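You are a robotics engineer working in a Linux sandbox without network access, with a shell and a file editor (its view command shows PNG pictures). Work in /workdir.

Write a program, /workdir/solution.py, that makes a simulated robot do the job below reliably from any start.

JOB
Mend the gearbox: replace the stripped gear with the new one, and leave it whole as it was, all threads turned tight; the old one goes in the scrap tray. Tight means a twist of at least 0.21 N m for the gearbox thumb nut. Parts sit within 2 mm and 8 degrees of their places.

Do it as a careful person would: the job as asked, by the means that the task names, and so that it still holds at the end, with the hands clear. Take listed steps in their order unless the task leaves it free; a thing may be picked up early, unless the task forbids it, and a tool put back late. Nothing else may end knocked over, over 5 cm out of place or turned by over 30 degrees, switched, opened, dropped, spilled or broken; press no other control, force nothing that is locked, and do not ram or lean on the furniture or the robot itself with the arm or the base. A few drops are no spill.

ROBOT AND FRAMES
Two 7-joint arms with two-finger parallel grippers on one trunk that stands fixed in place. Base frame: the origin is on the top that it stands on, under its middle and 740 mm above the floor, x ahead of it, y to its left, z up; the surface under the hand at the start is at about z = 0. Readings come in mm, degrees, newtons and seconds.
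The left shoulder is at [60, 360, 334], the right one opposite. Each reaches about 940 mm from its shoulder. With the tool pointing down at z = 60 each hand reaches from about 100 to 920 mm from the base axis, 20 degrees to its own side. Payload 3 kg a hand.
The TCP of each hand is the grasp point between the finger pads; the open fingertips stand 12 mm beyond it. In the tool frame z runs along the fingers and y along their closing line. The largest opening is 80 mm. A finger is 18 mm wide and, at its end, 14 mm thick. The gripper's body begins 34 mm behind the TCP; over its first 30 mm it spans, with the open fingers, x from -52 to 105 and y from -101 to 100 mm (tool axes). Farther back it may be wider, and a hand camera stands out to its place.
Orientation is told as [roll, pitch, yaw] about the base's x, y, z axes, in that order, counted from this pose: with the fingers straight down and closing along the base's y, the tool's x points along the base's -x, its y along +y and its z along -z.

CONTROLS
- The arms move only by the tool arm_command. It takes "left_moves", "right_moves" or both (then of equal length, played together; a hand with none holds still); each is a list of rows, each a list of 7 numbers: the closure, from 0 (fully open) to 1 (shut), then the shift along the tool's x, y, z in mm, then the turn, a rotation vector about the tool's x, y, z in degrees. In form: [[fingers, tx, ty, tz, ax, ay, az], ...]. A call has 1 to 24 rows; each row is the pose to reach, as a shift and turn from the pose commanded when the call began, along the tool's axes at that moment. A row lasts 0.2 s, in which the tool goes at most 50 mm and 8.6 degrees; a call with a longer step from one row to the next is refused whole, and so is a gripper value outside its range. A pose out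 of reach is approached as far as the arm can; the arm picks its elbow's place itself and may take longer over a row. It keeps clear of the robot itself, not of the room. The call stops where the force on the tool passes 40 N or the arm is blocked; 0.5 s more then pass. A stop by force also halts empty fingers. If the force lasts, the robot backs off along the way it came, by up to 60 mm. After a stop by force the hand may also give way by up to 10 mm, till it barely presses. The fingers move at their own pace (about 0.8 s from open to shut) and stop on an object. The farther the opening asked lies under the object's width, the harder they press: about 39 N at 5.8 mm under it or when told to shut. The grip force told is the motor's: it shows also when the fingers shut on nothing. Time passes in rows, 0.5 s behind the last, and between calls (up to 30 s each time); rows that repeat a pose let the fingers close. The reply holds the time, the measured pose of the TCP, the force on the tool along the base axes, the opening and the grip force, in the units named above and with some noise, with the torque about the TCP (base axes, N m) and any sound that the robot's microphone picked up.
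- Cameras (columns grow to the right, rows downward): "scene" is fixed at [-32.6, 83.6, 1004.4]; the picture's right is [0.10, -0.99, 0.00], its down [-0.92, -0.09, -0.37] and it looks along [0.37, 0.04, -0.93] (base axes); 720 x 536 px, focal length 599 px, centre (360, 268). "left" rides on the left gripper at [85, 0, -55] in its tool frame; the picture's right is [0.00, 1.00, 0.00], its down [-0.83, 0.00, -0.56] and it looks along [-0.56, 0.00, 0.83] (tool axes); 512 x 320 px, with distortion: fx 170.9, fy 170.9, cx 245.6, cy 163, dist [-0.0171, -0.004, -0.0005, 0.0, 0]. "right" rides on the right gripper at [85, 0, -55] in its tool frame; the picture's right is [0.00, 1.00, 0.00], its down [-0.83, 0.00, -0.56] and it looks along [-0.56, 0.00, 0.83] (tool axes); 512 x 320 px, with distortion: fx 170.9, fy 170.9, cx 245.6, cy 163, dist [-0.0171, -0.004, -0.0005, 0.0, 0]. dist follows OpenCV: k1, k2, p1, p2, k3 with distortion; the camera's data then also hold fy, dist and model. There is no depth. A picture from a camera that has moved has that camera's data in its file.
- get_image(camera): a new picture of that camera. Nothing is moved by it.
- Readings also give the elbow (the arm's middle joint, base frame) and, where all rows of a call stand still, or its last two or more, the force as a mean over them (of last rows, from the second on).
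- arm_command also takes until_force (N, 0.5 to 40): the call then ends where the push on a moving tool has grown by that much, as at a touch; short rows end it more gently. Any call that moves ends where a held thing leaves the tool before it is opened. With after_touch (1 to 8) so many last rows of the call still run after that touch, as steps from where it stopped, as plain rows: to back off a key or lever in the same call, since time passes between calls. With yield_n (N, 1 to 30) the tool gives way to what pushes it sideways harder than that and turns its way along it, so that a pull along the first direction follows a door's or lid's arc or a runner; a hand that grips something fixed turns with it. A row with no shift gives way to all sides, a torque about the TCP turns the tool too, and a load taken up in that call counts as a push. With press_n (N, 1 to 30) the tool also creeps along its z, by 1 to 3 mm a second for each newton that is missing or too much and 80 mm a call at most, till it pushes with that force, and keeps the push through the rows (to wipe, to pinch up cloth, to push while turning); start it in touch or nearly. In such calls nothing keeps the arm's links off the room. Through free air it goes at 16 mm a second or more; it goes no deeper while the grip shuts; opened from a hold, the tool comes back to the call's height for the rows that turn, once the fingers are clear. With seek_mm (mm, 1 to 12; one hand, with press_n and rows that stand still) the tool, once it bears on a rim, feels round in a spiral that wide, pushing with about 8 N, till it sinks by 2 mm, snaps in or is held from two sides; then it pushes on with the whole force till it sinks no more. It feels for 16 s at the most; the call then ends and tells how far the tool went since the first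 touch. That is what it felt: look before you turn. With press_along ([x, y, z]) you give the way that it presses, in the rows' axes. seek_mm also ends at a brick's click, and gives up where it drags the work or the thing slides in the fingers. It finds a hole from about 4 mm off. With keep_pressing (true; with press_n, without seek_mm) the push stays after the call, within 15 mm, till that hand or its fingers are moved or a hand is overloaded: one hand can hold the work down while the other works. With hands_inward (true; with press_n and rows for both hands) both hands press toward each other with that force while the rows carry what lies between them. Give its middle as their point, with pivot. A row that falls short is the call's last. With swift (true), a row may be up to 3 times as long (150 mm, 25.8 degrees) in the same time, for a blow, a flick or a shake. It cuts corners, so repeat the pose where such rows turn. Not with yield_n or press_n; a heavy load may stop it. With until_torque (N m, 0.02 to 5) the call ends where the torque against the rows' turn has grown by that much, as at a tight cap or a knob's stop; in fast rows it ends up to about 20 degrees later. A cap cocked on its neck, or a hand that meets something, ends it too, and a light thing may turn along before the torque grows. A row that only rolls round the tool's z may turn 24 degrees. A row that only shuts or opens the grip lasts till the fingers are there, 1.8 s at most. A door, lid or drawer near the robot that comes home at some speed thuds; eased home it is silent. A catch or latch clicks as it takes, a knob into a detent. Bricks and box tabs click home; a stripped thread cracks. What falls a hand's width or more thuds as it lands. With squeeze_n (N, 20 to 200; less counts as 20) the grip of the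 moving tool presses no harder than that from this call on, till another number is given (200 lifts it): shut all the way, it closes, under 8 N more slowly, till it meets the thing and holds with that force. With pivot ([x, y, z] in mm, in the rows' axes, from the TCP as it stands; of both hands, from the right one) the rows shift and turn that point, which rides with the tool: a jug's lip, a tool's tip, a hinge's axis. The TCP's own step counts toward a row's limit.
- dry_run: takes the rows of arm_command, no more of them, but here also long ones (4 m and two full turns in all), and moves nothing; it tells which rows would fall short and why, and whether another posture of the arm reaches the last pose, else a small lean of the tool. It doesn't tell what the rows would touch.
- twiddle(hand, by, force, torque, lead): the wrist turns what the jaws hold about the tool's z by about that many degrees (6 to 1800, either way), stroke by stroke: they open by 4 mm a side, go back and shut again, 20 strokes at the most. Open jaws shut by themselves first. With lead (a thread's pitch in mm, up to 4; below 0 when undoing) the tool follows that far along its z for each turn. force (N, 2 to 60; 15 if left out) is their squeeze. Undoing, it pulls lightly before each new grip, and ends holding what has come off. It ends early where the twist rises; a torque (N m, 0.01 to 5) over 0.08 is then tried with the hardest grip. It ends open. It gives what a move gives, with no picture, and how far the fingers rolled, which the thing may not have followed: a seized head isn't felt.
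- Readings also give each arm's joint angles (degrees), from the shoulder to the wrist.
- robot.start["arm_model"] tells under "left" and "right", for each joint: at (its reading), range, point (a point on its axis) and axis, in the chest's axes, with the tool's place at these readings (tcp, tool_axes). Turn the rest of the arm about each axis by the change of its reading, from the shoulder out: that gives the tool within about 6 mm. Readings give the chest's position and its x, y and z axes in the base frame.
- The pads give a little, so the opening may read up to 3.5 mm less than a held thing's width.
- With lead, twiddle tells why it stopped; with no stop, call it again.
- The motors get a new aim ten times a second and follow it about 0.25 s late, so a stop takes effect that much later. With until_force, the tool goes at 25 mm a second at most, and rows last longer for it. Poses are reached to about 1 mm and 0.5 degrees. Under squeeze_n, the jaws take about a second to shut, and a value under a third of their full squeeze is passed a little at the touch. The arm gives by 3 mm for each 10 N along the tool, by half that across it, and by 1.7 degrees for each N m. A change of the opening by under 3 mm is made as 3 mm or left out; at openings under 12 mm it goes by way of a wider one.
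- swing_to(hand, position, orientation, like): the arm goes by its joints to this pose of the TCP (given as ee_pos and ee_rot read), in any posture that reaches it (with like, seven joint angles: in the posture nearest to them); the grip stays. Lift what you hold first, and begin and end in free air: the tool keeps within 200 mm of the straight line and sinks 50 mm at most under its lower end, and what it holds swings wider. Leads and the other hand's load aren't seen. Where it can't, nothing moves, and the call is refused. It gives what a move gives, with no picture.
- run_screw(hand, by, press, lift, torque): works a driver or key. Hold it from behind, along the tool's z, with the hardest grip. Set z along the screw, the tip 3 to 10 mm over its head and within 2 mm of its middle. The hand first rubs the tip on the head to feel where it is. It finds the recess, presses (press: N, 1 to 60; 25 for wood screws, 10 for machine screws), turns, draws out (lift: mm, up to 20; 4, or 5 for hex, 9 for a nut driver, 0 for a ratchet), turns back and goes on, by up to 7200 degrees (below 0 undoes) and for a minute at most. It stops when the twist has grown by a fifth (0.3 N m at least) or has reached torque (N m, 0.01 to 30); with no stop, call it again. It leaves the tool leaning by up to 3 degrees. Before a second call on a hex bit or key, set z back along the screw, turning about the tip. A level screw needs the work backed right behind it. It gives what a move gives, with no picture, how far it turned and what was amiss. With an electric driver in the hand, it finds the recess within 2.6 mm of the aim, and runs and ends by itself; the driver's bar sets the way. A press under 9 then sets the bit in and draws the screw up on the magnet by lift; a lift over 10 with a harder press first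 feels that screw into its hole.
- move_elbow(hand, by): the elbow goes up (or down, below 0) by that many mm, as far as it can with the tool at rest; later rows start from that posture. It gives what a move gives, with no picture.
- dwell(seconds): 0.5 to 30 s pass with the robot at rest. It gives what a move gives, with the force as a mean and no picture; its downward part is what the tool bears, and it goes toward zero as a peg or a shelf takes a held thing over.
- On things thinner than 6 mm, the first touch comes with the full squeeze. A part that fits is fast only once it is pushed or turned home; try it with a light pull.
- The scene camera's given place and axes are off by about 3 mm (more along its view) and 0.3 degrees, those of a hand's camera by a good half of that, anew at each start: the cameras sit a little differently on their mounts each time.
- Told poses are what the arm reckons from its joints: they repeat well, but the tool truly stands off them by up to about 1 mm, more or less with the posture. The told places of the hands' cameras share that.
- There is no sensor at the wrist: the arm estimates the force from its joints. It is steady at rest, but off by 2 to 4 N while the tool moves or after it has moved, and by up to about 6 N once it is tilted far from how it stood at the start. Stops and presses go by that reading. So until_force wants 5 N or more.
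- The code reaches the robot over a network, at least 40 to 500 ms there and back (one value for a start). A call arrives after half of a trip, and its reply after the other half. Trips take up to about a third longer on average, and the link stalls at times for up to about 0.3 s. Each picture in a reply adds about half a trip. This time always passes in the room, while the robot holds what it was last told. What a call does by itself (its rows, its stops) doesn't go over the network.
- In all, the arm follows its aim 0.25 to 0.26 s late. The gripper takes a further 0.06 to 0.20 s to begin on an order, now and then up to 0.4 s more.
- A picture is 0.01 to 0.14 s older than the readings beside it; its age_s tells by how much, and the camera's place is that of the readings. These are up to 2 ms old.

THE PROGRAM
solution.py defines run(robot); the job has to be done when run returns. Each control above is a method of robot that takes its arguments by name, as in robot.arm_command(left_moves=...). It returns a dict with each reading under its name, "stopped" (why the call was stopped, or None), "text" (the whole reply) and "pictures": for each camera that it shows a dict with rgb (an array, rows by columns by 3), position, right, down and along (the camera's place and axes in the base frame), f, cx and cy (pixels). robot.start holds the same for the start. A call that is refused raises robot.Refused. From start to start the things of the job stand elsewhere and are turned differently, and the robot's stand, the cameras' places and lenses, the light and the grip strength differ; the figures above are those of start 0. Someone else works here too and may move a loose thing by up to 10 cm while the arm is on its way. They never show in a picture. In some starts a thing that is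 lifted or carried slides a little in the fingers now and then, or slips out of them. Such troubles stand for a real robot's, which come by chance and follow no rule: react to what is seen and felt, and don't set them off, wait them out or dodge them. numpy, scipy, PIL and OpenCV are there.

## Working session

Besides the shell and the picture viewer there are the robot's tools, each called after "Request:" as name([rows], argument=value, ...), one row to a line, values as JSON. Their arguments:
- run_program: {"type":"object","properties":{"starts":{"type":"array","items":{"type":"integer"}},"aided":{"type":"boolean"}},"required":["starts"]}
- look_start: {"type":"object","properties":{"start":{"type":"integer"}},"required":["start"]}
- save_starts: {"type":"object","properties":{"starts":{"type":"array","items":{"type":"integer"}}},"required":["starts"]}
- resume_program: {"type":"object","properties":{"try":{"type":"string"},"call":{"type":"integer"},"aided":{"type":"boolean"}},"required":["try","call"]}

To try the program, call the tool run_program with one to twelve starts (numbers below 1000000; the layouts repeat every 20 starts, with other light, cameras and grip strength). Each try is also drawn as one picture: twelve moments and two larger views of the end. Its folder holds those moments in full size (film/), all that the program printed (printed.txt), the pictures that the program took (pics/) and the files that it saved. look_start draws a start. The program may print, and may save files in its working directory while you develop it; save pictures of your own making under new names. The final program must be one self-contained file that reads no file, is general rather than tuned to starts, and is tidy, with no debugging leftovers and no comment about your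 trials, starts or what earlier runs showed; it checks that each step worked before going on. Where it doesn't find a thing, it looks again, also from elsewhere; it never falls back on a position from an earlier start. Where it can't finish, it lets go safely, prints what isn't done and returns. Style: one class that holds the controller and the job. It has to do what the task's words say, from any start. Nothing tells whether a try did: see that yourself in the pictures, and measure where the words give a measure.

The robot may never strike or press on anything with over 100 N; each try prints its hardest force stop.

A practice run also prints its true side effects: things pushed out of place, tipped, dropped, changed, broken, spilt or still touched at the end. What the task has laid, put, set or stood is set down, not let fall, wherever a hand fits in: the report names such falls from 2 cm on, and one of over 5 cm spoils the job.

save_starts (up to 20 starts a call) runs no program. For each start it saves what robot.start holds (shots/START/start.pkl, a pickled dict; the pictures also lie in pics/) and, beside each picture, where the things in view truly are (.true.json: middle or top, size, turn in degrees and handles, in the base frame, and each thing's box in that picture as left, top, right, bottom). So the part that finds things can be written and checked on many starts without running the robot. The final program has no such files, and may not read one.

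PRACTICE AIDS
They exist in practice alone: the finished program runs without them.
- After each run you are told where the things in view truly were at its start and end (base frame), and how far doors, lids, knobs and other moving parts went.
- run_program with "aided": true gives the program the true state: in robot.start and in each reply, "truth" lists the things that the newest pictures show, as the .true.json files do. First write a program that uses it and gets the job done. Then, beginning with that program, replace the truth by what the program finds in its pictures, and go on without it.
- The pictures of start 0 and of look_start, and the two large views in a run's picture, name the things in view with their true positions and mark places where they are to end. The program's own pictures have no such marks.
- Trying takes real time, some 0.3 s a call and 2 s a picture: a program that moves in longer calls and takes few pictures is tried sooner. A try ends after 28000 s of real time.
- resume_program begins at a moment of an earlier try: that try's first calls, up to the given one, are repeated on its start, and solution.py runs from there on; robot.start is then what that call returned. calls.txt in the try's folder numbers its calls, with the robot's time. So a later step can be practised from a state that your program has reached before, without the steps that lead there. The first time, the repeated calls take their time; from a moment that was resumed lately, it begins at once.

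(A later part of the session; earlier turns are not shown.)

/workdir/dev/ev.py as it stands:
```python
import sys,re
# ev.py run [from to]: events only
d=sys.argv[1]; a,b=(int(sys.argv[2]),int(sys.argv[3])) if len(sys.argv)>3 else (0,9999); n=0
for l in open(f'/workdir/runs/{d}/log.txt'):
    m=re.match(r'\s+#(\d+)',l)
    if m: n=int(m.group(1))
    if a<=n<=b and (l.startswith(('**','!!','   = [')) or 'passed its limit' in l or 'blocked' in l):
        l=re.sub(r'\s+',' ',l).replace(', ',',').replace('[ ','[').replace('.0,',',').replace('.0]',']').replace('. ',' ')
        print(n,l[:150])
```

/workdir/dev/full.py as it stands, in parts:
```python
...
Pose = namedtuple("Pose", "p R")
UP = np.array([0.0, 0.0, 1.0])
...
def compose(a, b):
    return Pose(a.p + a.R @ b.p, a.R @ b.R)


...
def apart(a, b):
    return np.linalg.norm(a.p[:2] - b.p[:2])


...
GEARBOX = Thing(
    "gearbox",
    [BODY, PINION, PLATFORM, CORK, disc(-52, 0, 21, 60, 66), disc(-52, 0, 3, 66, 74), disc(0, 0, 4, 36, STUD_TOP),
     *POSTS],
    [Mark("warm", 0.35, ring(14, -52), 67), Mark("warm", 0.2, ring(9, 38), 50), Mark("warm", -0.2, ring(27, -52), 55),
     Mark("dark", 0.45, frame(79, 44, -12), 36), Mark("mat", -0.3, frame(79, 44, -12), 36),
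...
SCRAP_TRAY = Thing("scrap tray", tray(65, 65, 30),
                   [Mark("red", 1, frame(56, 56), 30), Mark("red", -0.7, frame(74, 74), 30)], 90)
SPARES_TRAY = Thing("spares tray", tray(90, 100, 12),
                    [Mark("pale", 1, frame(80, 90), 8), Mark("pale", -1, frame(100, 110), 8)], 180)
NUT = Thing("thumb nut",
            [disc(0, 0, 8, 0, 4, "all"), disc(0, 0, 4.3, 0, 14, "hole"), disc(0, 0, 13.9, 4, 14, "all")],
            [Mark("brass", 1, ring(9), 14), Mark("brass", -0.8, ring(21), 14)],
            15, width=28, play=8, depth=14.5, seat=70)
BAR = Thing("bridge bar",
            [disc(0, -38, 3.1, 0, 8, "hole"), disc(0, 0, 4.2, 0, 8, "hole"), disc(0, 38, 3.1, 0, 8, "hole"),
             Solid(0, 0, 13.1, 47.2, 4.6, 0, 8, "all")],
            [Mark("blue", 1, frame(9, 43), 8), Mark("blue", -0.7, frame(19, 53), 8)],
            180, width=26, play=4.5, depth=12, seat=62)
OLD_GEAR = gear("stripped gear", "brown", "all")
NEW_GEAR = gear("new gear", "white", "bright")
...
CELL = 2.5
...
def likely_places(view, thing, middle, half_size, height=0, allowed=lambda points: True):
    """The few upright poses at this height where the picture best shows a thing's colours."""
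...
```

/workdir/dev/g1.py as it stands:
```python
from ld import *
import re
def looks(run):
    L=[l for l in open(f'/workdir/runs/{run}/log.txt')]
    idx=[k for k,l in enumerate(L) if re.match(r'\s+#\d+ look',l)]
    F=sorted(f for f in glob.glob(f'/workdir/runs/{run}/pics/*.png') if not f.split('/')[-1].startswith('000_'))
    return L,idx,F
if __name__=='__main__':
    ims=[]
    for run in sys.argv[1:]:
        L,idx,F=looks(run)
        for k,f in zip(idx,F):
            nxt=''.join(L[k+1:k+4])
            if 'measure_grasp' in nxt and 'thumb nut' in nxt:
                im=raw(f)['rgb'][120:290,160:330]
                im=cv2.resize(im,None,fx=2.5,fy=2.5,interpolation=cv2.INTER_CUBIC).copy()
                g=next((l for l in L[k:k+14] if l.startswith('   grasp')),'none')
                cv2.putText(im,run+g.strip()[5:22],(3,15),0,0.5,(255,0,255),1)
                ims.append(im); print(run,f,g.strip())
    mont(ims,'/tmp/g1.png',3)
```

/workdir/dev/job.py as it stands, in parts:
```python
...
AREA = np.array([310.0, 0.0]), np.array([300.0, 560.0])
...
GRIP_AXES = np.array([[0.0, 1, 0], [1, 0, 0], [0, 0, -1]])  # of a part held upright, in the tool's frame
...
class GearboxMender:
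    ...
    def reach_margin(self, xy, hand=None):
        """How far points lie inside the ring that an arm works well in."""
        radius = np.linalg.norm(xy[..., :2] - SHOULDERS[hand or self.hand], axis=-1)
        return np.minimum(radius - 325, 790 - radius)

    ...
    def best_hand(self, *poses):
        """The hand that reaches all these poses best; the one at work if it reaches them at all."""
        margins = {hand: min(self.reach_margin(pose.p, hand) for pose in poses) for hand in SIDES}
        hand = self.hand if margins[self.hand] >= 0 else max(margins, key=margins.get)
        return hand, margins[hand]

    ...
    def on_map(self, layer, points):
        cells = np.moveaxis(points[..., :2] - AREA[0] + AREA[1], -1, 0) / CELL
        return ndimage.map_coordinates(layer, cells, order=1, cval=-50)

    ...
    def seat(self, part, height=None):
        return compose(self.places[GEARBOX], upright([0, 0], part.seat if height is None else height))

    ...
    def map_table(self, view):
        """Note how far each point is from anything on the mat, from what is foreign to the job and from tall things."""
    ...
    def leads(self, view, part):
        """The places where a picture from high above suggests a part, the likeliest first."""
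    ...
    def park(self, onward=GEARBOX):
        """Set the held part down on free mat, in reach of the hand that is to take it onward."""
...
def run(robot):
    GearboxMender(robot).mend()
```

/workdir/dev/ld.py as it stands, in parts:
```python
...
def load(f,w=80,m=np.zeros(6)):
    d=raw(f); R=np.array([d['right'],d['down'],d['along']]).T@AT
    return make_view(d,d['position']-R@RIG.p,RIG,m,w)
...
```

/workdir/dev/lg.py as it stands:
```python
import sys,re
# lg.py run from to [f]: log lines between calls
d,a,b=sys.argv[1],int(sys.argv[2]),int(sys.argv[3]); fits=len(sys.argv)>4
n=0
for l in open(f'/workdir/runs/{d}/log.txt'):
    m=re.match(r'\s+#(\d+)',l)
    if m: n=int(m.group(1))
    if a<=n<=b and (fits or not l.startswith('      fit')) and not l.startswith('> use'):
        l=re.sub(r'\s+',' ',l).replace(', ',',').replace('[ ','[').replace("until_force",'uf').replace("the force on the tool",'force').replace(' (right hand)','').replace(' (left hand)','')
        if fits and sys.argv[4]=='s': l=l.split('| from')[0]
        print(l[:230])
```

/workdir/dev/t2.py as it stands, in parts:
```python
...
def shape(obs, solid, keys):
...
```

```bash
cd /workdir; python dev/ev.py 031_start97 | grep -v "turn -\?[0-9]* lean" | cut -c1-130; python dev/lg.py 031_start97 128 182 | cut -c1-250
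```

```text
11  = [314.2 27.1 70.5] yaw 62.2 tilt 0.0 mid [314.2 27.1 77.5] TRUE [] 
56  = [249.8 201.1 0.7] yaw -165.0 tilt 0.8 mid [249.8 201.2 7.7] TRUE [] 
58  = [313.9 27 62.4] yaw 62.4 tilt 0.0 mid [313.9 27 66.4] TRUE [] 
72  = [189.9 99.3 0.3] yaw 89.7 tilt 0.5 mid [189.9 99.4 4.3] TRUE [] 
74  = [314.6 26.9 40.4] yaw 62.5 tilt 0.0 mid [314.6 26.9 51.4] TRUE [] 
90  = [370.5 268.7 3.2] yaw 157.8 tilt 1.4 mid [370.2 268.5 14.2] TRUE [] 
100  = [322.1 -243.7 2.3] yaw 2.0 tilt 1.7 mid [321.8 -243.7 13.3] TRUE [] 
118  = [314.9 27.4 40.1] yaw 1.4 tilt 0.0 mid [314.9 27.4 51.1] TRUE [] 
122  = [190.5 99.6 0.4] yaw 89.8 tilt 0.4 mid [190.5 99.7 4.4] TRUE [] 
126 !! MISHAP the bridge bar is no longer where it was 
140  = [139.8 177.3 -0.4] yaw 106.6 tilt 1.5 mid [139.8 177.2 3.6] TRUE [] 
143 !! MISHAP the hand did not get where it was sent 
150  = [139.7 177.5 -0.8] yaw 106.5 tilt 0.1 mid [139.7 177.5 3.2] TRUE [] 
153 !! MISHAP the hand did not get where it was sent 
159  = [139.8 177.3 -0 ] yaw 106.7 tilt 0.5 mid [139.8 177.3 4 ] TRUE [] 
163 !! MISHAP the hand did not get where it was sent 
169  = [139.7 177.4 -0.2] yaw 106.6 tilt 1.2 mid [139.7 177.3 3.8] TRUE [] 
172 !! MISHAP the hand did not get where it was sent 
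179  = [139.8 177.5 -0.8] yaw 106.5 tilt 1.8 mid [139.8 177.3 3.2] TRUE [] 
182 !! MISHAP the hand did not get where it was sent 
 #128 t272 r n14 [192.3 124.8 119.9] [0.1,0.0,86.7] F [1.3,-1.1,0.3] Tz -0.18 w 39.8 Ey -225 lat -53 
 #129 look right w 39.8 tcp [192.3,124.8,119.9] 
 #130 t275 r n9 [166.7 110.1 120.1] [0.0,0.3,156.0] F [0.2,-0.4,-0.1] Tz 0.0 w 39.8 Ey -239 lat -73 
 #131 look right w 39.8 tcp [166.7,110.1,120.1] 
 #132 t279 r n18 [214.7 106.9 120. ] [0.1,0.3,15.8] F [1.2,-0.3,0.2] Tz -0.01 w 39.8 Ey -230 lat -31 
 #133 look right w 39.8 tcp [214.7,106.9,120.0] 
> search_askew bridge bar 
 #134 t294 r n10 [149.8 192.1 119.8] [-0.3,0.0,94.0] F [0.6,-0.4,-0.3] Tz 0.04 w 39.8 Ey -187 lat -76 
 #135 look right w 39.8 tcp [149.8,192.1,119.8] 
 #136 t297 r n12 [148.4 145.4 120.4] [0.0,0.1,-171.7] F [1.1,1.2,-1.8] Tz -0.06 w 39.8 Ey -225 lat -117 
 #137 t299 r move_elbow [148.8 145.3 119.8] [0.0,0.0,-171.7] F [0.2,0.3,-0.3] Tz -0.04 w 39.8 Ey -214 lat -69 right hand out of reach,approached as far as the arm can: row 1 
 #138 look right w 39.8 tcp [148.8,145.3,119.8] 
 #139 t304 r n22 [185.4 168.4 119.8] [0.2,0.2,23.5] F [0.0,-0.1,0.3] Tz -0.1 w 39.8 Ey -190 lat -21 
 #140 look right w 39.8 tcp [185.4,168.4,119.8] 
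> search_askew bridge bar 
 = [139.8 177.3 -0.4] yaw 106.6 tilt 1.5 mid [139.8 177.2 3.6] TRUE [] 
> pick bridge bar 
> reach_for bridge bar 
 = [139.8 177. 11.6] turn 103 lean [0.1 -1.5] play 14 w 26 bonus 0 strain 38 of 844 
 #141 t318 r n1 [185.5 168.4 119.9] [0.2,0.1,23.7] F [0.0,-0.2,0.3] Tz -0.09 w 39.8 Ey -190 lat -21 
 #142 t323 r n22 [140.3 176.5 120.5] [-1.4,0.2,-163.3] F [0.5,-0.5,1.2] Tz -0.1 w 39.8 Ey -200 lat -86 
 #143 t325 r n17 {'uf': 14} [140.2 176.2 109.6] [-1.4,0.2,-163.6] F [0.5,0.4,2.0] Tz -0.06 w 39.8 Ey -194 lat -89 right hand out of reach,approached as far as the arm can: row 3 (row 3: the arm would meet the robot's body; short b
!! MISHAP the hand did not get where it was sent 
 #144 t326 r n4 [140.1 176.3 121.1] [-1.4,0.2,-163.6] F [2.4,1.4,-0.4] Tz -0.16 w 39.8 Ey -200 lat -86 
> bring bridge bar gearbox 
> locate bridge bar 
 #145 t330 r n13 [148.7 192.3 119.3] [0.5,0.0,93.3] F [0.0,-0.6,0.2] Tz -0.06 w 39.8 Ey -181 lat -47 
 #146 look right w 39.8 tcp [148.7,192.3,119.3] 
 #147 t333 r n12 [150.5 144.2 120.2] [-0.2,0.5,-171.0] F [1.5,1.3,1.6] Tz 0.0 w 39.8 Ey -216 lat -70 
 #148 look right w 39.8 tcp [150.5,144.2,120.2] 
 #149 t338 r n22 [185.9 169.1 119.9] [-0.1,0.4,23.3] F [1.7,-0.1,0.9] Tz -0.07 w 39.8 Ey -190 lat -22 
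 #150 look right w 39.8 tcp [185.9,169.1,119.9] 
> search_askew bridge bar 
 = [139.7 177.5 -0.8] yaw 106.5 tilt 0.1 mid [139.7 177.5 3.2] TRUE [] 
> pick bridge bar 
> reach_for bridge bar 
 = [139.7 177.5 11.2] turn -77 lean [-0. -0.1] play 14 w 26 bonus 150 strain 14 of 884 
 #151 t355 r n1 [185.9 169. 120. ] [-0.1,0.3,23.6] F [1.8,-0.2,1.0] Tz -0.08 w 39.8 Ey -190 lat -22 
 #152 t356 r n2 [139.5 177.4 119.7] [-0.2,-0.3,16.3] F [0.5,-0.1,0.6] Tz 0.21 w 39.8 Ey -185 lat -17 
 #153 t357 r n17 {'uf': 14} [139.4 177.1 114.3] [-0.2,-0.2,16.5] F [-0.3,0.5,0.5] Tz 0.0 w 39.8 Ey -182 lat -17 right hand out of reach,approached as far as the arm can: row 2 (row 2: the arm would meet the robot's body; short by 
!! MISHAP the hand did not get where it was sent 
> bring bridge bar gearbox 
> locate bridge bar 
 #154 t360 r n12 [149.8 193. 120.8] [0.1,0.2,93.5] F [-0.8,-0.8,1.2] Tz 0.03 w 39.8 Ey -181 lat -47 
 #155 look right w 39.8 tcp [149.8,193.0,120.8] 
 #156 t364 r n12 [149.6 143.9 119.3] [-0.4,0.0,-171.2] F [0.0,-1.1,1.8] Tz -0.23 w 39.8 Ey -217 lat -77 
 #157 look right w 39.8 tcp [149.6,143.9,119.3] 
 #158 t369 r n22 [185.3 168.6 119.3] [-0.3,0.0,22.8] F [2.0,0.4,2.7] Tz 0.16 w 39.8 Ey -190 lat -24 
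 #159 look right w 39.8 tcp [185.3,168.6,119.3] 
> search_askew bridge bar 
 = [139.8 177.3 -0. ] yaw 106.7 tilt 0.5 mid [139.8 177.3 4. ] TRUE [] 
> pick bridge bar 
> reach_for bridge bar 
 = [139.8 177.2 12. ] turn 103 lean [-0.1 -0.5] play 14 w 26 bonus 0 strain 38 of 844 
 #160 t384 r n1 [185.3 168.6 119.5] [-0.3,0.0,23.1] F [1.4,0.4,2.8] Tz 0.17 w 39.8 Ey -190 lat -24 
 #161 t389 r n22 [140.4 176.9 120.8] [-0.4,0.1,-163.0] F [0.2,0.8,1.1] Tz -0.28 w 39.8 Ey -199 lat -93 
 #162 t390 r move_elbow [140.2 177.1 120.3] [-0.5,-0.1,-163.1] F [-0.2,0.2,0.2] Tz 0.08 w 39.8 Ey -194 lat -67 right hand out of reach,approached as far as the arm can: row 1 
 #163 t392 r n17 {'uf': 14} [140.1 176.8 112.3] [-0.4,-0.1,-163.1] F [0.6,1.1,0.5] Tz 0.14 w 39.8 Ey -190 lat -70 right hand out of reach,approached as far as the arm can: row 3 (row 3: the arm would meet the robot's body; short b
!! MISHAP the hand did not get where it was sent 
> bring bridge bar gearbox 
> locate bridge bar 
 #164 t396 r n15 [149.5 192.9 120.2] [0.1,-0.3,93.5] F [2.4,-0.4,0.9] Tz 0.06 w 39.8 Ey -179 lat -33 
 #165 look right w 39.8 tcp [149.5,192.9,120.2] 
 #166 t399 r n12 [149.3 144.7 120.1] [0.2,0.1,-171.3] F [0.2,0.3,-0.2] Tz 0.03 w 39.8 Ey -212 lat -55 
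 #167 look right w 39.8 tcp [149.3,144.7,120.1] 
 #168 t404 r n22 [185.5 167.7 119.4] [0.2,0.2,23.2] F [0.2,-0.5,0.2] Tz 0.06 w 39.8 Ey -187 lat -8 
 #169 look right w 39.8 tcp [185.5,167.7,119.4] 
> search_askew bridge bar 
 = [139.7 177.4 -0.2] yaw 106.6 tilt 1.2 mid [139.7 177.3 3.8] TRUE [] 
> pick bridge bar 
> reach_for bridge bar 
 = [156.9 182.3 13.4] turn -75 lean [0. 1.1] play 14 w 26 bonus -101 strain 13 of 844 
 #170 t420 r n1 [185.6 167.8 119.6] [0.2,0.1,23.4] F [0.4,-0.5,0.2] Tz 0.07 w 39.8 Ey -188 lat -8 
 #171 t420 r n1 [157.3 180.9 119.7] [1.0,-0.3,16.5] F [1.7,-1.0,0.9] Tz -0.06 w 39.8 Ey -182 lat -8 
 #172 t422 r n17 {'uf': 14} [157.2 182. 106.5] [1.1,-0.2,16.6] F [-0.8,0.1,0.8] Tz 0.01 w 39.8 Ey -174 lat -9 right hand out of reach,approached as far as the arm can: row 4 (row 4: the arm would meet the robot's body; short by 5.
!! MISHAP the hand did not get where it was sent 
 #173 t423 r n4 [157.1 181.8 118.5] [1.1,-0.2,16.6] F [1.0,1.6,0.1] Tz -0.21 w 39.8 Ey -181 lat -9 
> bring bridge bar gearbox 
> locate bridge bar 
 #174 t426 r n10 [149.8 192.3 119.7] [0.0,0.0,93.5] F [0.7,-0.5,0.3] Tz 0.11 w 39.8 Ey -179 lat -36 
 #175 look right w 39.8 tcp [149.8,192.3,119.7] 
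 #176 t430 r n12 [149.6 144.8 120.7] [0.2,-0.1,-171.0] F [1.3,-0.5,-0.4] Tz 0.0 w 39.8 Ey -213 lat -61 
 #177 look right w 39.8 tcp [149.6,144.8,120.7] 
 #178 t435 r n22 [184.8 167.5 119.8] [0.3,0.2,22.9] F [0.7,1.5,0.8] Tz 0.02 w 39.8 Ey -189 lat -12 
 #179 look right w 39.8 tcp [184.8,167.5,119.8] 
> search_askew bridge bar 
 = [139.8 177.5 -0.8] yaw 106.5 tilt 1.8 mid [139.8 177.3 3.2] TRUE [] 
> pick bridge bar 
> reach_for bridge bar 
 = [139.8 177.1 11.2] turn -77 lean [-0.2 1.8] play 14 w 26 bonus 150 strain 14 of 844 
 #180 t450 r n1 [185.3 167.3 119.8] [0.3,0.2,23.2] F [1.2,1.8,0.9] Tz 0.01 w 39.8 Ey -189 lat -12 
 #181 t451 r n2 [140.3 177. 119.7] [1.6,-0.4,16.2] F [1.5,-1.2,0.9] Tz 0.04 w 39.8 Ey -186 lat -12 
 #182 t452 r n17 {'uf': 14} [140.3 176.8 109. ] [1.6,-0.4,16.4] F [0.2,0.8,1.0] Tz 0.03 w 39.8 Ey -180 lat -13 right hand out of reach,approached as far as the arm can: row 3 (row 3: the arm would meet the robot's body; short by 4
!! MISHAP the hand did not get where it was sent 
```

View /workdir/runs/031_start97/film.png

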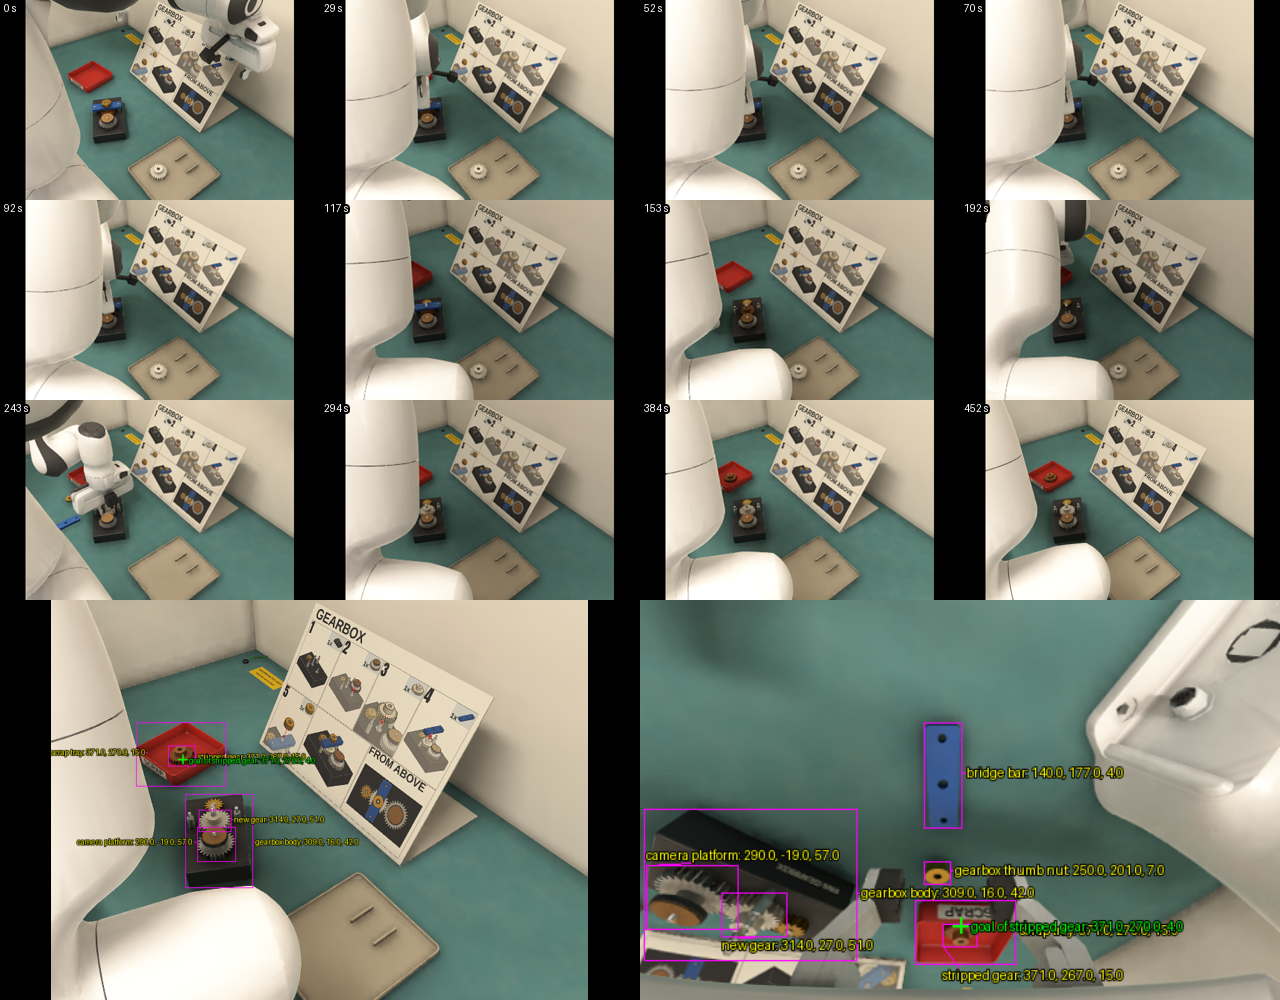

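```bash
cd /workdir; for s in 96 98 95 94; do echo == $s; python dev/ev.py 031_start$s | grep -v "turn -\?[0-9]* lean" | grep -v "^[0-9]*  = " | cut -c1-150; done; n=$(python dev/ev.py 031_start96 | grep MISHAP | cut -d' ' -f1); python dev/lg.py 031_start96 $((n-22)) $((n)) f | cut -c1-210; echo;  n=$(python dev/ev.py 031_start98 | grep MISHAP | cut -d' ' -f1); python dev/lg.py 031_start98 $((n-18)) $((n-6)) f | cut -c1-210
```

```text
== 96
140 !! MISHAP the bridge bar does not go down the stud 
== 98
145 !! MISHAP the bridge bar does not go down the stud 
== 95
106 !! MISHAP the new gear is no longer where it was 
151  #151 t342 r n11 {'until_force': 8} [410.8 -418.7 12.7] [0,0.1,-0.2] F [-1.5,-0.3,-0.7] Tz -0.06 w 40.0 Ey -389 lat 1 stopped in row 11 (right han
== 94
65 !! MISHAP the bridge bar has slipped out of the fingers 
136 !! MISHAP the new gear has slipped out of the fingers 
180 !! MISHAP the bridge bar has slipped out of the fingers 
 #118 look right w 39.8 tcp [169.9,59.7,37.4] 
 fit bridge bar 2 q 0.99 [170. 59.7 0.4] yaw 90.3 tilt 0.9 | from [169.9 59.8 0.2] yaw 90.3 tilt 0.6 
 fit bridge bar 1 q 1.00 [169.9 59.8 0.5] yaw 90.3 tilt 0.8 | from [170. 59.7 0.4] yaw 90.3 tilt 0.9 
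 #119 t242 r n1 [169.8 59.6 37.5] [0.0,0.2,0.5] F [0.0,1.0,0.4] Tz -0.04 w 39.8 Ey -191 lat -39 
 #120 t245 r n11 {'uf': 8} [170.3 59.5 12.6] [0.1,0.2,0.4] F [-0.1,2.1,1.3] Tz 0.18 w 39.8 Ey -171 lat -38 
 #121 t246 r n1 [170.3 59.6 12.4] [0.0,0.2,0.4] F [-0.1,1.5,1.7] Tz 0.18 w 25.1 Ey -171 lat -38 
> lift 
 #122 t248 r n5 {'uf': 12} [170. 58.8 27.6] [0.0,0.2,0.4] F [0.5,-0.1,-0.9] Tz -0.01 w 25.1 Ey -183 lat -38 
 grasp [0.3 0. 12. ] [0. 0. 0.] 
> fit_on 
 = [305.5 112.2 74. ] turn -75 lean [0. 0.] play 4.5 w 26 bonus 150 strain 12 of 2 
 #123 t250 r n8 [306.2 112.8 120.2] [-0.1,0.1,-0.3] F [-2.1,-0.5,-0.1] Tz -0.14 w 24.8 Ey -220 lat -30 
 #124 t252 r n3 {'uf': 14} [304.6 111.7 107.9] [-0.1,0.1,0.2] F [-0.6,0.0,0.7] Tz 0.08 w 24.8 Ey -215 lat -33 
 #125 look right w 24.8 tcp [304.6,111.7,107.9] 
 fit gearbox 1 q 0.89 [305.2 112.2 -0. ] yaw 89.8 tilt 0.0 | from [305.2 112.2 -0. ] yaw 89.9 tilt 0.0 
> measure_grasp 
 fit bridge bar 1 q 0.90 [304.3 111.9 93.9] yaw 90.1 tilt 0.2 | from [304.3 111.7 95.9] yaw 90.2 tilt 0.2 
 grasp [0.3 0. 14. ] [0. 0. 0.] 
 #126 t253 r n1 [304.9 112.7 101.8] [0.4,-0.1,-0.3] F [1.6,0.2,1.7] Tz 0.05 w 24.8 Ey -212 lat -33 
 #127 t254 r n1 [306.3 111.9 102.4] [0.0,-0.3,-0.3] F [0.5,0.3,1.0] Tz -0.04 w 24.8 Ey -212 lat -32 
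 #128 t254 r n1 [305. 112.4 102.7] [0.0,-0.2,-0.3] F [1.2,-0.5,-0.1] Tz -0.01 w 24.8 Ey -212 lat -32 
 #129 t255 r n1 [305.5 113.1 101.7] [0.0,-0.3,-0.3] F [0.9,-0.3,-0.6] Tz -0.02 w 24.8 Ey -211 lat -32 
 #130 t258 r n20 {'uf': 7} [305.7 113. 89.3] [-0.1,-0.1,-0.2] F [2.2,-0.4,0.7] Tz -0.03 w 24.8 Ey -205 lat -34 stopped in row 11: force changed by as much as was asked 
 #131 t261 r n2 {'press_n': 7,'seek_mm': 3} [305.8 112.4 79.2] [0.0,-0.1,0.2] F [0.2,2.2,1.2] Tz -0.05 w 24.8 Ey -201 lat -36 stopped in row 2: it sank and bears again,or is held from two sides the right tool w
 #132 t262 r n5 {'uf': 7} [305.7 112.4 79.2] [0.0,-0.1,0.3] F [0.0,2.2,2.0] Tz -0.1 w 24.8 Ey -201 lat -36 stopped in row 3: force changed by as much as was asked 
 #133 t268 r n2 {'press_n': 7,'seek_mm': 4} [305.5 112.2 79.2] [0.7,-0.1,0.7] F [-0.6,1.0,1.2] Tz -0.01 w 24.8 Ey -201 lat -37 stopped in row 2: it sank and bears again,or is held from two sides the right tool 
 #134 t270 r n5 {'uf': 7} [305.6 112.2 79.2] [0.7,-0.2,0.7] F [-0.4,1.0,0.8] Tz 0.0 w 24.8 Ey -201 lat -36 stopped in row 4: force changed by as much as was asked 
 #135 t276 r n2 {'press_n': 7,'seek_mm': 5} [305.6 112.1 79.1] [0.9,-0.3,0.6] F [-1.5,0.8,1.8] Tz -0.02 w 24.8 Ey -201 lat -36 stopped in row 2: it sank and bears again,or is held from two sides the right tool 
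 #136 t277 r n5 {'uf': 7} [305.7 112.2 79.1] [0.9,-0.3,0.7] F [-0.3,0.1,2.4] Tz 0.0 w 24.8 Ey -201 lat -36 stopped in row 4: force changed by as much as was asked 
 #137 t283 r n2 {'press_n': 7,'seek_mm': 6} [305.7 112. 79.1] [1.2,-0.4,0.6] F [0.0,0.2,0.4] Tz 0.01 w 24.8 Ey -201 lat -36 stopped in row 2: it sank and bears again,or is held from two sides the right tool wen
 #138 t284 r n5 {'uf': 7} [305.7 112. 79.1] [1.2,-0.4,0.6] F [1.3,-0.3,0.6] Tz 0.02 w 24.8 Ey -201 lat -36 stopped in row 4: force changed by as much as was asked 
 #139 t301 r n2 {'press_n': 7,'seek_mm': 7} [304.9 112.3 78.7] [1.3,-0.8,0.3] F [-3.6,-5.8,12.0] Tz -0.05 w 24.8 Ey -200 lat -34 the right tool went since the first touch: [-0.6,0.2,-0.6] 
> lift 
 #140 t304 r n9 {'uf': 12} [305.6 112.4 100.3] [1.4,-0.7,0.3] F [0.0,0.0,-1.9] Tz 0.06 w 24.8 Ey -212 lat -32 
!! MISHAP the bridge bar does not go down the stud 

 #127 t268 l n11 {'uf': 8} [389.3 1.2 13.3] [0.0,-0.2,-15.2] F [-0.1,-1.2,0.2] Tz -0.05 w 39.4 Ey 214 lat 27 
 #128 t269 l n1 [389.3 1.2 13.3] [0.0,-0.2,-15.2] F [-0.1,-1.2,0.2] Tz -0.05 w 25.1 Ey 214 lat 27 
> lift 
 #129 t271 l n6 {'uf': 12} [389.7 0.9 28.3] [0.0,-0.2,-15.2] F [-0.4,-0.1,-0.9] Tz -0.05 w 25.1 Ey 222 lat 28 
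 grasp [0. 0. 12.9] [0. 0. 0.] 
> fit_on 
 = [237.5 39.6 74.9] turn 50 lean [0. 0.] play 4.5 w 26 bonus 150 strain 3 of 2 
 #130 t273 l n8 [238. 40.2 120. ] [0.2,0.2,-22.5] F [1.2,0.4,-0.7] Tz -0.04 w 25.1 Ey 301 lat -10 
 #131 t274 l n3 {'uf': 14} [237.2 39. 109. ] [-0.1,-0.1,-22.5] F [0.4,0.5,-1.2] Tz 0.14 w 25.1 Ey 293 lat -3 
 #132 look left w 25.1 tcp [237.2,39.0,109.0] 
 fit gearbox 1 q 0.93 [237.7 39.3 0. ] yaw 67.5 tilt 0.0 | from [237.5 39.6 0. ] yaw 67.4 tilt 0.0 
> measure_grasp 
 fit bridge bar 1 q 0.94 [237.2 39. 96.5] yaw 67.6 tilt 0.3 | from [237.2 39. 96.1] yaw 67.6 tilt 0.2 
 grasp [0. 0. 12.9] [0. 0. 0.] 
 #133 t276 l n1 [237. 38.9 100.9] [-0.1,-0.1,-22.4] F [0.5,0.2,0.4] Tz 0.04 w 25.1 Ey 286 lat 1 
 #134 t277 l n1 [238.1 39.6 100.6] [-0.1,-0.1,-22.4] F [0.5,0.2,0.3] Tz 0.01 w 25.1 Ey 286 lat 1 
 #135 t280 l n20 {'uf': 7} [237.7 39.6 85.3] [-0.1,-0.1,-22.4] F [-0.7,0.6,0.0] Tz 0.2 w 25.1 Ey 275 lat 11 stopped in row 12: force changed by as much as was asked 
 #136 t285 l n2 {'press_n': 7,'seek_mm': 3} [238. 40. 78.] [-0.6,-0.1,-22.6] F [-2.0,-1.0,0.3] Tz -0.05 w 24.8 Ey 270 lat 16 stopped in row 2: it sank and bears again,or is held from two sides the left tool wen
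 #137 t286 l n5 {'uf': 7} [238. 40. 78.] [-0.6,-0.1,-22.6] F [-2.3,0.2,1.8] Tz 0.0 w 24.8 Ey 270 lat 16 stopped in row 3: force changed by as much as was asked 
 #138 t290 l n2 {'press_n': 7,'seek_mm': 4} [237.3 39.8 77.9] [-0.5,-0.3,-22.7] F [-0.7,-0.7,-0.9] Tz 0.03 w 24.8 Ey 270 lat 16 stopped in row 2: it sank and bears again,or is held from two sides the left tool 
 #139 t291 l n5 {'uf': 7} [237.3 39.7 77.9] [-0.5,-0.3,-22.7] F [-0.6,-0.5,-1.0] Tz 0.03 w 24.8 Ey 270 lat 16 stopped in row 2: force changed by as much as was asked 
```

```bash
cd /workdir; python dev/lg.py 031_start94 54 92 | grep -v " look \|^> [blsr]\| n1 " | cut -c1-125 | head -42; echo ...;  python dev/lg.py 031_start94 168 215 | grep -v " look \|^> [blsr]\| n1 " | cut -c1-125
```

```text
 #54 t139 r n6 [314.6 35.9 119.3] [-0.2,-0.4,68.6] F [-0.3,0.7,0.4] Tz 0.17 w 35.5 Ey -259 lat -23 
 = [306. 12.4 63. ] yaw 89.9 tilt 0.0 mid [306. 12.4 67. ] TRUE [] 
> pick bridge bar 
 = [306. 12.4 75. ] turn -69 lean [0. 0.] play 4.5 w 26 bonus 150 strain 6 of 2 
 #57 t144 r n9 [306.3 12.3 120.2] [0.4,0.4,-0.3] F [-0.1,0.4,0.2] Tz 0.27 w 30.6 Ey -267 lat -10 
 #58 t146 r n5 {'uf': 14} [305.6 12.5 99.9] [-0.1,-0.1,-0.1] F [-1.3,0.1,0.3] Tz 0.36 w 30.6 Ey -254 lat -14 
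 #62 t152 r n11 {'uf': 8} [306.1 12.8 75.1] [-0.1,-0.1,-0.1] F [-1.2,1.9,-1.2] Tz 0.18 w 30.6 Ey -239 lat -19 
 #64 t156 r n9 {'uf': 12} [305.8 12.9 100.7] [-0.1,-0.1,-0.1] F [-0.2,1.2,-0.5] Tz 0.2 w 25.2 Ey -255 lat -15 
 grasp [-0.1 0. 12.1] [0. 0. 0.] 
> park 
 = [410. -420. 12.1] turn -2 lean [0. 0.] play 4.5 w 25 bonus 13 strain 0 of 240 
 #65 t158 r n14 [320. -46.7 120.1] [0.5,-0.2,1.2] F [-2.5,0.4,1.2] Tz 0.26 w 0.0 Ey -291 lat -2 stopped in row 4: the held th
!! MISHAP the bridge bar has slipped out of the fingers 
 #67 t162 r n8 [331.9 -24.4 119.8] [0.0,0.2,62.5] F [-0.5,0.4,0.1] Tz 0.25 w 36.0 Ey -280 lat -9 
 #69 t165 r n9 [303. -27.5 119.6] [-0.2,0.0,132.3] F [-0.9,1.1,-0.7] Tz 0.15 w 36.0 Ey -287 lat -6 
 #71 t171 r n18 [345.3 -50.7 121. ] [0.1,-0.1,-7.8] F [-0.5,1.3,0.0] Tz 0.1 w 36.0 Ey -289 lat -5 
 #73 t184 r n10 [330.4 80.1 119.3] [0.1,0.3,69.9] F [-0.3,-0.5,0.2] Tz -0.02 w 36.0 Ey -241 lat -39 
 #75 t188 r n9 [302.6 72. 119.6] [-0.3,0.0,139.6] F [0.0,1.8,0.1] Tz 0.26 w 36.0 Ey -255 lat -52 
 #77 t193 r n18 [346.7 55.6 120. ] [0.0,0.4,-0.4] F [-0.9,1.2,0.9] Tz 0.13 w 36.0 Ey -241 lat -18 
 = [320.8 54.1 50.5] yaw 95.7 tilt 16.8 mid [321.9 54.3 54.3] TRUE [] 
> pick bridge bar 
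 = [324.2 54.7 62. ] turn -64 lean [16.7 -1.2] play 14 w 26 bonus 150 strain 10 of 1004 
 #80 t208 r n3 [324.2 55.7 120.8] [-1.5,16.7,5.3] F [0.5,0.1,0.1] Tz -0.01 w 40.0 Ey -239 lat -37 
 #81 t210 r n7 {'uf': 14} [324.9 55.5 86.5] [-1.5,16.5,5.4] F [-0.3,1.4,1.6] Tz 0.27 w 40.0 Ey -226 lat -44 
 #87 t219 r n11 {'uf': 8} [324.4 55.2 62.1] [-1.5,16.5,5.9] F [-0.6,1.6,1.6] Tz 0.2 w 40.0 Ey -216 lat -49 
 #89 t225 r n18 {'uf': 12} [324.3 54.8 114.3] [-1.5,16.5,5.9] F [-1.2,1.5,-0.4] Tz 0.39 w 24.8 Ey -237 lat -38 
 grasp [0.2 0. 12.1] [0. 0. 0.] 
> park 
 = [410. -420. 12.1] turn -2 lean [0. 0.] play 4.5 w 25 bonus 13 strain 0 of 240 
 #90 t230 r n16 [408.9 -420.1 118.4] [0.3,0.1,-0.2] F [-0.9,1.2,-0.1] Tz 0.12 w 24.8 Ey -377 lat -8 
 #91 t236 r n19 {'uf': 10} [408.9 -421. 23.6] [0.2,0.1,-0.2] F [-1.0,2.2,-0.1] Tz 0.09 w 24.8 Ey -376 lat 14 
 #92 t239 r n21 {'uf': 7} [408.5 -420.2 16.4] [0.1,-0.2,-0.1] F [-1.9,1.8,1.5] Tz 0.09 w 24.8 Ey -379 lat 12 stopped in row 1
...
 #168 t424 r n3 [434.8 -419.8 119.6] [0.1,0.1,2.1] F [-0.8,0.7,0.6] Tz 0.19 w 31.1 Ey -372 lat -1 
 = [409.3 -421. 0.5] yaw 89.7 tilt 0.7 mid [409.4 -421. 4.5] TRUE [] 
> pick bridge bar 
 = [409.5 -421. 12.5] turn -2 lean [0.7 0.1] play 14 w 26 bonus 150 strain 0 of 884 
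 #172 t433 r n17 {'uf': 14} [409.5 -420.7 37.5] [-0.1,0.7,-0.5] F [-0.8,1.1,0.4] Tz 0.07 w 40.1 Ey -379 lat 8 
 #177 t441 r n11 {'uf': 8} [410.1 -420. 13.1] [-0.1,0.2,-0.5] F [-0.3,0.2,0.6] Tz 0.02 w 40.1 Ey -385 lat 6 
 #179 t445 r n6 {'uf': 12} [409.3 -420.4 28.5] [0.4,-0.2,-0.5] F [-0.9,0.9,-0.1] Tz 0.23 w 26.2 Ey -386 lat 2 
 grasp [-0.5 0. 11.9] [0. 0. 0.] 
> fit_on 
 = [304.1 12.3 73.9] turn -69 lean [0. 0.] play 4.5 w 26 bonus 150 strain 6 of 2 
 #180 t446 r n16 [409.3 -420.3 35.8] [0.4,-0.3,-0.5] F [-1.4,-0.3,-0.1] Tz 0.11 w 0.0 Ey -384 lat 3 stopped in row 1: the hel
!! MISHAP the bridge bar has slipped out of the fingers 
 #182 t449 r n4 [409.3 -420. 48. ] [0.4,-0.3,-0.5] F [-1.1,0.4,0.6] Tz 0.15 w 36.0 Ey -381 lat 3 
 #183 t451 r n4 [434.3 -419.7 119.7] [0.0,0.1,2.2] F [-1.8,0.7,0.4] Tz 0.28 w 36.0 Ey -372 lat -1 
 #185 t454 r n9 [418. -396.1 119.8] [-0.2,0.1,72.3] F [1.2,1.6,1.0] Tz 0.11 w 36.0 Ey -368 lat -2 
 #187 t460 r n18 [419.2 -444. 120.2] [0.1,0.3,-67.9] F [-0.1,1.6,-0.3] Tz 0.07 w 36.0 Ey -374 lat 1 
 = [409.2 -421. 0.6] yaw 90.6 tilt 0.9 mid [409.2 -421.1 4.6] TRUE [] 
> pick bridge bar 
 = [409.2 -421.2 12.6] turn -1 lean [0.1 0.9] play 14 w 26 bonus 150 strain 0 of 844 
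 #190 t475 r n9 [409.5 -420.6 119.8] [0.7,0.0,0.8] F [-0.5,0.0,-0.3] Tz 0.28 w 40.0 Ey -371 lat -2 
 #191 t480 r n17 {'uf': 14} [408.7 -422.1 37.9] [0.7,0.1,0.2] F [-1.4,0.2,1.5] Tz 0.26 w 40.0 Ey -383 lat 4 
 #194 t485 r n11 {'uf': 8} [409. -421.1 12.9] [0.2,0.1,0.7] F [0.2,1.1,1.4] Tz 0.08 w 40.0 Ey -387 lat 5 
 #196 t489 r n6 {'uf': 12} [408.9 -420.8 27.8] [0.2,0.1,0.7] F [0.3,1.1,-0.9] Tz 0.08 w 25.2 Ey -383 lat 6 
 grasp [0. 0. 12.5] [0. 0. 0.] 
> fit_on 
 = [304.5 12.3 74.5] turn -69 lean [0. 0.] play 4.5 w 26 bonus 150 strain 6 of 2 
 #197 t493 r n16 [305.9 12.3 120.8] [0.1,0.1,-0.1] F [0.1,0.4,-0.6] Tz 0.26 w 25.2 Ey -274 lat -23 
 #198 t494 r n3 {'uf': 14} [304.1 12.3 108.5] [0.1,0.0,-0.1] F [-1.0,1.6,1.0] Tz 0.13 w 25.2 Ey -269 lat -29 
> measure_grasp 
 grasp [0. 0. 12.5] [0. 0. 0.] 
 #201 t501 r n20 {'uf': 7} [306.1 12.7 75.4] [0.1,0.0,-0.1] F [-0.1,0.5,-0.1] Tz 0.27 w 25.2 Ey -252 lat -42 stopped in row 1
 #203 t506 r n12 [315.4 36.1 119.7] [-0.2,0.0,68.7] F [-0.6,-0.5,-0.9] Tz 0.24 w 31.1 Ey -270 lat -44 
 = [306. 12.7 63.2] yaw 89.9 tilt 0.0 mid [306. 12.7 67.2] TRUE [] 
> tighten 
 #205 t509 r n6 [232.6 204.6 120.6] [0.0,-0.1,84.2] F [-1.2,0.7,-0.4] Tz 0.18 w 31.1 Ey -188 lat -85 
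 = [229.8 179.8 0.7] yaw -165.0 tilt 0.7 mid [229.8 179.9 7.7] TRUE [] 
> pick thumb nut 
 = [229.8 180. 15.2] turn 20 lean [0.7 0.2] play 14 w 28 bonus 0 strain 1 of 2160 
 #208 t513 r n3 [230. 180.2 120.6] [0.2,0.9,105.2] F [-0.8,0.8,0.4] Tz 0.21 w 42.2 Ey -204 lat -91 
 #209 t515 r move_elbow [230. 180.6 120.9] [0.5,0.7,105.1] F [0.4,1.2,-0.1] Tz 0.15 w 42.2 Ey -181 lat -23 right hand out of 
 #210 t519 r n17 {'uf': 14} [230.1 179.6 39.8] [0.0,1.0,105.1] F [-0.7,1.3,0.7] Tz 0.18 w 42.2 Ey -141 lat -27 
 #215 t527 r n11 {'uf': 8} [230.2 180.1 15. ] [-0.2,0.0,105.1] F [-0.6,-0.1,0.6] Tz 0.11 w 42.2 Ey -129 lat -28 
```

```bash
cd /workdir/dev; ls -t | head -40 | tr '\n' ' '; grep -l "\.park\|map_table" *.py | tr '\n' ' '; cat mk.sh; cat ../runs/031_start97/pics/003_right.json | head -c 700; python lg.py 031_start97 172 172 ; grep -m1 "meet the robot" ../runs/031_start97/log.txt | cut -c150-700
```

```text
full.py job.py job_v30.py core_v30.py q.py core.py e32.py job_v26.py core_v26.py lint.py inj2.py tw.py e31.py dbg.py e30.py core_v23.py job_v23.py t25.py t23.py job_v21.py core_v21.py g2.py g1.py inj.py t24.py ed.py t22.py job_v18.py core_v18.py ds.py ev.py mkinj.sh t21.py exp_lean.py core_v14.py job_v14.py t20.py exp_rest.py lg.py t12.py full.py inj2.py job.py job_v14.py job_v18.py job_v21.py job_v23.py job_v26.py job_v30.py t11.py t24.py t25.py #!/bin/bash
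cd /workdir/dev; cat core.py job.py > full.py
if [ "$1" = final ]; then cp full.py ../solution.py; else cat full.py dbg.py > ../solution.py; fi
python -m pyflakes full.py 2>/dev/null; python -c "import full"
{"position": [288.6, -48.2, 412.2], "right": [-0.0011, 1.0, 0.0003], "down": [0.9699, 0.001, 0.2437], "along": [0.2437, 0.0005, -0.9699], "f": 170.9, "cx": 245.6, "cy": 163.0, "fy": 170.9, "dist": [-0.0171, -0.004, -0.0005, 0.0, 0], "model": "radial", "age_s": 0.022} #172 t422 r n17 {'uf': 14} [157.2 182. 106.5] [1.1,-0.2,16.6] F [-0.8,0.1,0.8] Tz 0.01 w 39.8 Ey -174 lat -9 right hand out of reach,approached as far as the arm can: row 4 (row 4: the arm would meet the robot's body; short by 5.
!! MISHAP the hand did not get where it was sent 
each, approached as far as the arm can: row 3 (row 3: the arm would meet the robot's body; short by 4.0 mm and 0.0 degrees)
```

```bash
cd /workdir/dev; cat t25.py | head -60; cat mkinj.sh; cat inj2.py | head -50
```

```text
"""flip planning offline: upside-down part -> regrips until upright"""
from ds import *
import full, time
from ld import load
from g1 import looks
class Done(Exception): pass
class Sim(GearboxMender):
    def __init__(s,run):
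        L,idx,F=looks(run); s.hand='right'; s.places={}; s.held=None; s.tried_grips=[]; s.in_doubt=True; s.open_table=None; s.searched=[]; s.dropped=None
        v=load(F[0],85); found={t:likely_places(v,t,*AREA) for t in (GEARBOX,SCRAP_TRAY,SPARES_TRAY)}
        s.places={t:p[0][1] for t,p in found.items() if p and p[0][0]>0.55}; s.map_table(v)
    def gaps(s,r,part):
        B=s.bodies(part); H=to_base(r.tool,HAND); l=np.degrees(np.arcsin(r.tool.R[2,:2]))
        return '%s(%.0f,%.0f) lean %.0f/%.0f turn %.0f st %.0f f%.0f h%.0f r%.0f'%(s.hand[0],*r.tool.p[:2],*l,s.wrist_turn(r.tool),s.strain(r.tool),clearance(B,to_base(r.tool,fingers(r.width+r.play))).min(),clearance(B,H).min(),s.on_map(s.room,H).min())
    def set_down(s,spots,floor):
        s.goal=s.roomiest(s.ways_to_set_down(spots,floor),s.held)
def rest(part,p):
    t=tilt(p); lo,hi=(73,112) if part is NUT else (74,95.7); c=to_base(p,rim_centre(part)); a=bearing(p.R[:,2])
    T=0 if t<lo else 90 if t<hi else 180
    R=turn(a*UP)@turn([0,T,0]); q=Pose(c-R@rim_centre(part),R); return raised(q,-lowest(part,q))
def one(a):
    run,name,seed=a; part=TH[name]; s=Sim(run); g=np.random.default_rng(seed); gb=s.places[GEARBOX]
    if part is NEW_GEAR:
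        for P in (NUT,BAR):
            s.held=P; s.grasp=Pose(P.depth*UP,GRIP_AXES); s.width=P.width; s.park(); s.places[P]=compose(s.goal.tool,s.grasp)
    s.held=None
    while True:
        xy=gb.p[:2]+direction(g.uniform(0,360))*g.uniform(70,170)
        if s.on_map(s.open_table,xy[None])[0]>15 and clearance(s.bodies(),at_height(xy[None],1))[0]>part.solids[-1].half_x+4 and s.on_map(s.room,xy[None])[0]>30: break
    s.places[part]=rest(part,Pose(at_height(xy,20),turn([0,179,0]))); o=f'{run} {name} {xy.round()}'; t=time.time(); tl=[]
    for k in range(5):
        h,m=s.best_hand(s.places[part],gb); s.hand=h if m>=0 else s.best_hand(s.places[part])[0]
        r=s.roomiest(s.ways_to_grip(part),part); s.held,s.grasp,s.width=part,r.grasp,r.width
        d=f'\n    pick {s.gaps(r,part)}'
        if s.holds_square(): break
        s.park(); p=compose(s.goal.tool,s.grasp); s.places[part]=rest(part,p); s.held=None; tl.append(round(tilt(p)))
        if V: o+=d+f' | put {s.gaps(s.goal,part)} -> {tilt(p):.0f}'
    return o+f'  tilts {tl} {(time.time()-t)/(k+1):.0f}s'
V='-v' in sys.argv
if __name__=='__main__':
    from multiprocessing import Pool
    runs=[a for a in sys.argv[1:] if a!='-v']
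    with Pool(2) as p:
        for o in p.imap(one,[(r,n,k) for k,r in enumerate(runs) for n in ('thumb nut','new gear')]): print(o,flush=True)
#!/bin/bash
cd /workdir/dev; ./mk.sh; (cat full.py dbg.py inj.py; echo "$1") > ../solution.py


# ---- the new gear is put down the wrong way up, to practise the handover
MAXM = 8
class Inj(Dev):
    flipped = False
    def lift(self):
        super().lift()
        part = self.held
        if part is NEW_GEAR and not self.flipped:
            self.flipped = True
            _L('** FLIP')
            giver, taker = self.hand, OTHER[self.hand]
            self.travel(self.at_ease(MEETING)); self.go([Pose(MEETING, FACING[giver])])
            place = self.places[part]
            goal = backed(Pose(to_base(place, rim_centre(part)), FACING[taker]), 6)
            self.hand, self.held = taker, None
            self.set_fingers(70); self.go([backed(goal, 160), backed(goal, 40)]); self.follow([goal], 3, until_force=10); self.set_fingers(SHUT)
            self.grasp, self.width = compose(inverse(self.tool()), place), self.reading("gripper_width")
            self.hand = giver; self.set_fingers(80); self.follow([backed(self.tool(), 120)], 15); self.rest()
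            self.hand, self.held = taker, part
            self.go([self.at_ease(MEETING)]); self.park()
            self.places[part] = upright(self.places[part].p[:2] + 8, 0); self.dropped = part
            raise Mishap("flipped")
    def tighten(self):
        return True
DEV = Inj
```

```bash
cd /workdir/dev; cat > t30.py <<'E'
"""parking offline: where the nut and the bar are put, and how much room is left after a 10 cm move"""
from t25 import *
import glob, importlib
class Sim2(Sim):
    def __init__(s,run):
        s.hand='right'; s.places={}; s.held=None; s.tried_grips=[]; s.in_doubt=False; s.open_table=None; s.searched=[]; s.dropped=None
        v=load(f'/workdir/runs/{run}/pics/003_right.png',85); found={t:likely_places(v,t,*AREA) for t in (GEARBOX,SCRAP_TRAY,SPARES_TRAY)}
        s.places={t:p[0][1] for t,p in found.items() if p and p[0][0]>0.55}; s.map_table(v)
        s.places[NEW_GEAR]=next(s.leads(v,NEW_GEAR)); s.places.update({p:s.seat(p) for p in (NUT,BAR,OLD_GEAR)})
def one(run):
    s=Sim2(run); gb=s.places[GEARBOX]; o=f'{run[9:]:>3} gb {gb.p[:2].round()}'
    s.hand=s.best_hand(gb)[0]
    for P in (NUT,BAR):
        s.held=P; s.grasp=Pose(P.depth*UP,GRIP_AXES); s.width=P.width; s.park(); q=s.places[P]=compose(s.goal.tool,s.grasp)
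        o+=f' | {q.p[:2].round()} room {s.on_map(s.room,q.p[None])[0]:.0f} mat {s.on_map(s.free_mat,q.p[None])[0]:.0f} gb {apart(q,gb):.0f} reach {s.reach_margin(q.p):.0f}'
    im=np.dstack([np.clip(s.room,0,255),np.clip(s.free_mat*3,0,255),(s.room>200)*120]).astype(np.uint8)[::-1,::-1].copy()
    for t,p in s.places.items():
        c=(p.p[:2]-AREA[0]+AREA[1])/CELL; cv2.circle(im,(im.shape[1]-int(c[1]),im.shape[0]-int(c[0])),5,(255,255,255) if t in (NUT,BAR) else (255,0,0),-1)
    return o,im
if __name__=='__main__':
    from multiprocessing import Pool
    runs=[glob.glob(f'/workdir/runs/03[01]_start{n}')[0].split('/')[-1] for n in range(80,100)]
    with Pool(2) as p: R=p.map(one,runs)
    for o,_ in R: print(o)
    ims=[cv2.resize(i,None,fx=.75,fy=.75) for _,i in R]
    cv2.imwrite('/tmp/v.png',np.vstack([np.hstack(ims[k:k+4]) for k in range(0,20,4)]))
E
time python t30.py
```

```text
multiprocessing.pool.RemoteTraceback: 
"""
Traceback (most recent call last):
  File "/workdir/dev/t30.py", line 11, in one
    s=Sim2(run); gb=s.places[GEARBOX]; o=f'{run[9:]:>3} gb {gb.p[:2].round()}'
  File "/workdir/dev/t30.py", line 7, in __init__
    v=load(f'/workdir/runs/{run}/pics/003_right.png',85); found={t:likely_places(v,t,*AREA) for t in (GEARBOX,SCRAP_TRAY,SPARES_TRAY)}
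  File "/workdir/dev/ld.py", line 20, in load
    d=raw(f); R=np.array([d['right'],d['down'],d['along']]).T@AT
  File "/workdir/dev/ld.py", line 8, in raw
    d=json.load(open(f[:-4]+'.json')); d['rgb']=np.array(Image.open(f).convert('RGB')); d['file']=f
                ~~~~^^^^^^^^^^^^^^^^
FileNotFoundError: [Errno 2] No such file or directory: '/workdir/runs/030_start82/pics/003_right.json'
"""

The above exception was the direct cause of the following exception:

Traceback (most recent call last):
  File "/workdir/dev/t30.py", line 23, in <module>
    with Pool(2) as p: R=p.map(one,runs)
                         ~~~~~^^^^^^^^^^
FileNotFoundError: [Errno 2] No such file or directory: '/workdir/runs/030_start82/pics/003_right.json'

real	0m21.744s
user	0m41.172s
sys	0m0.758s
```

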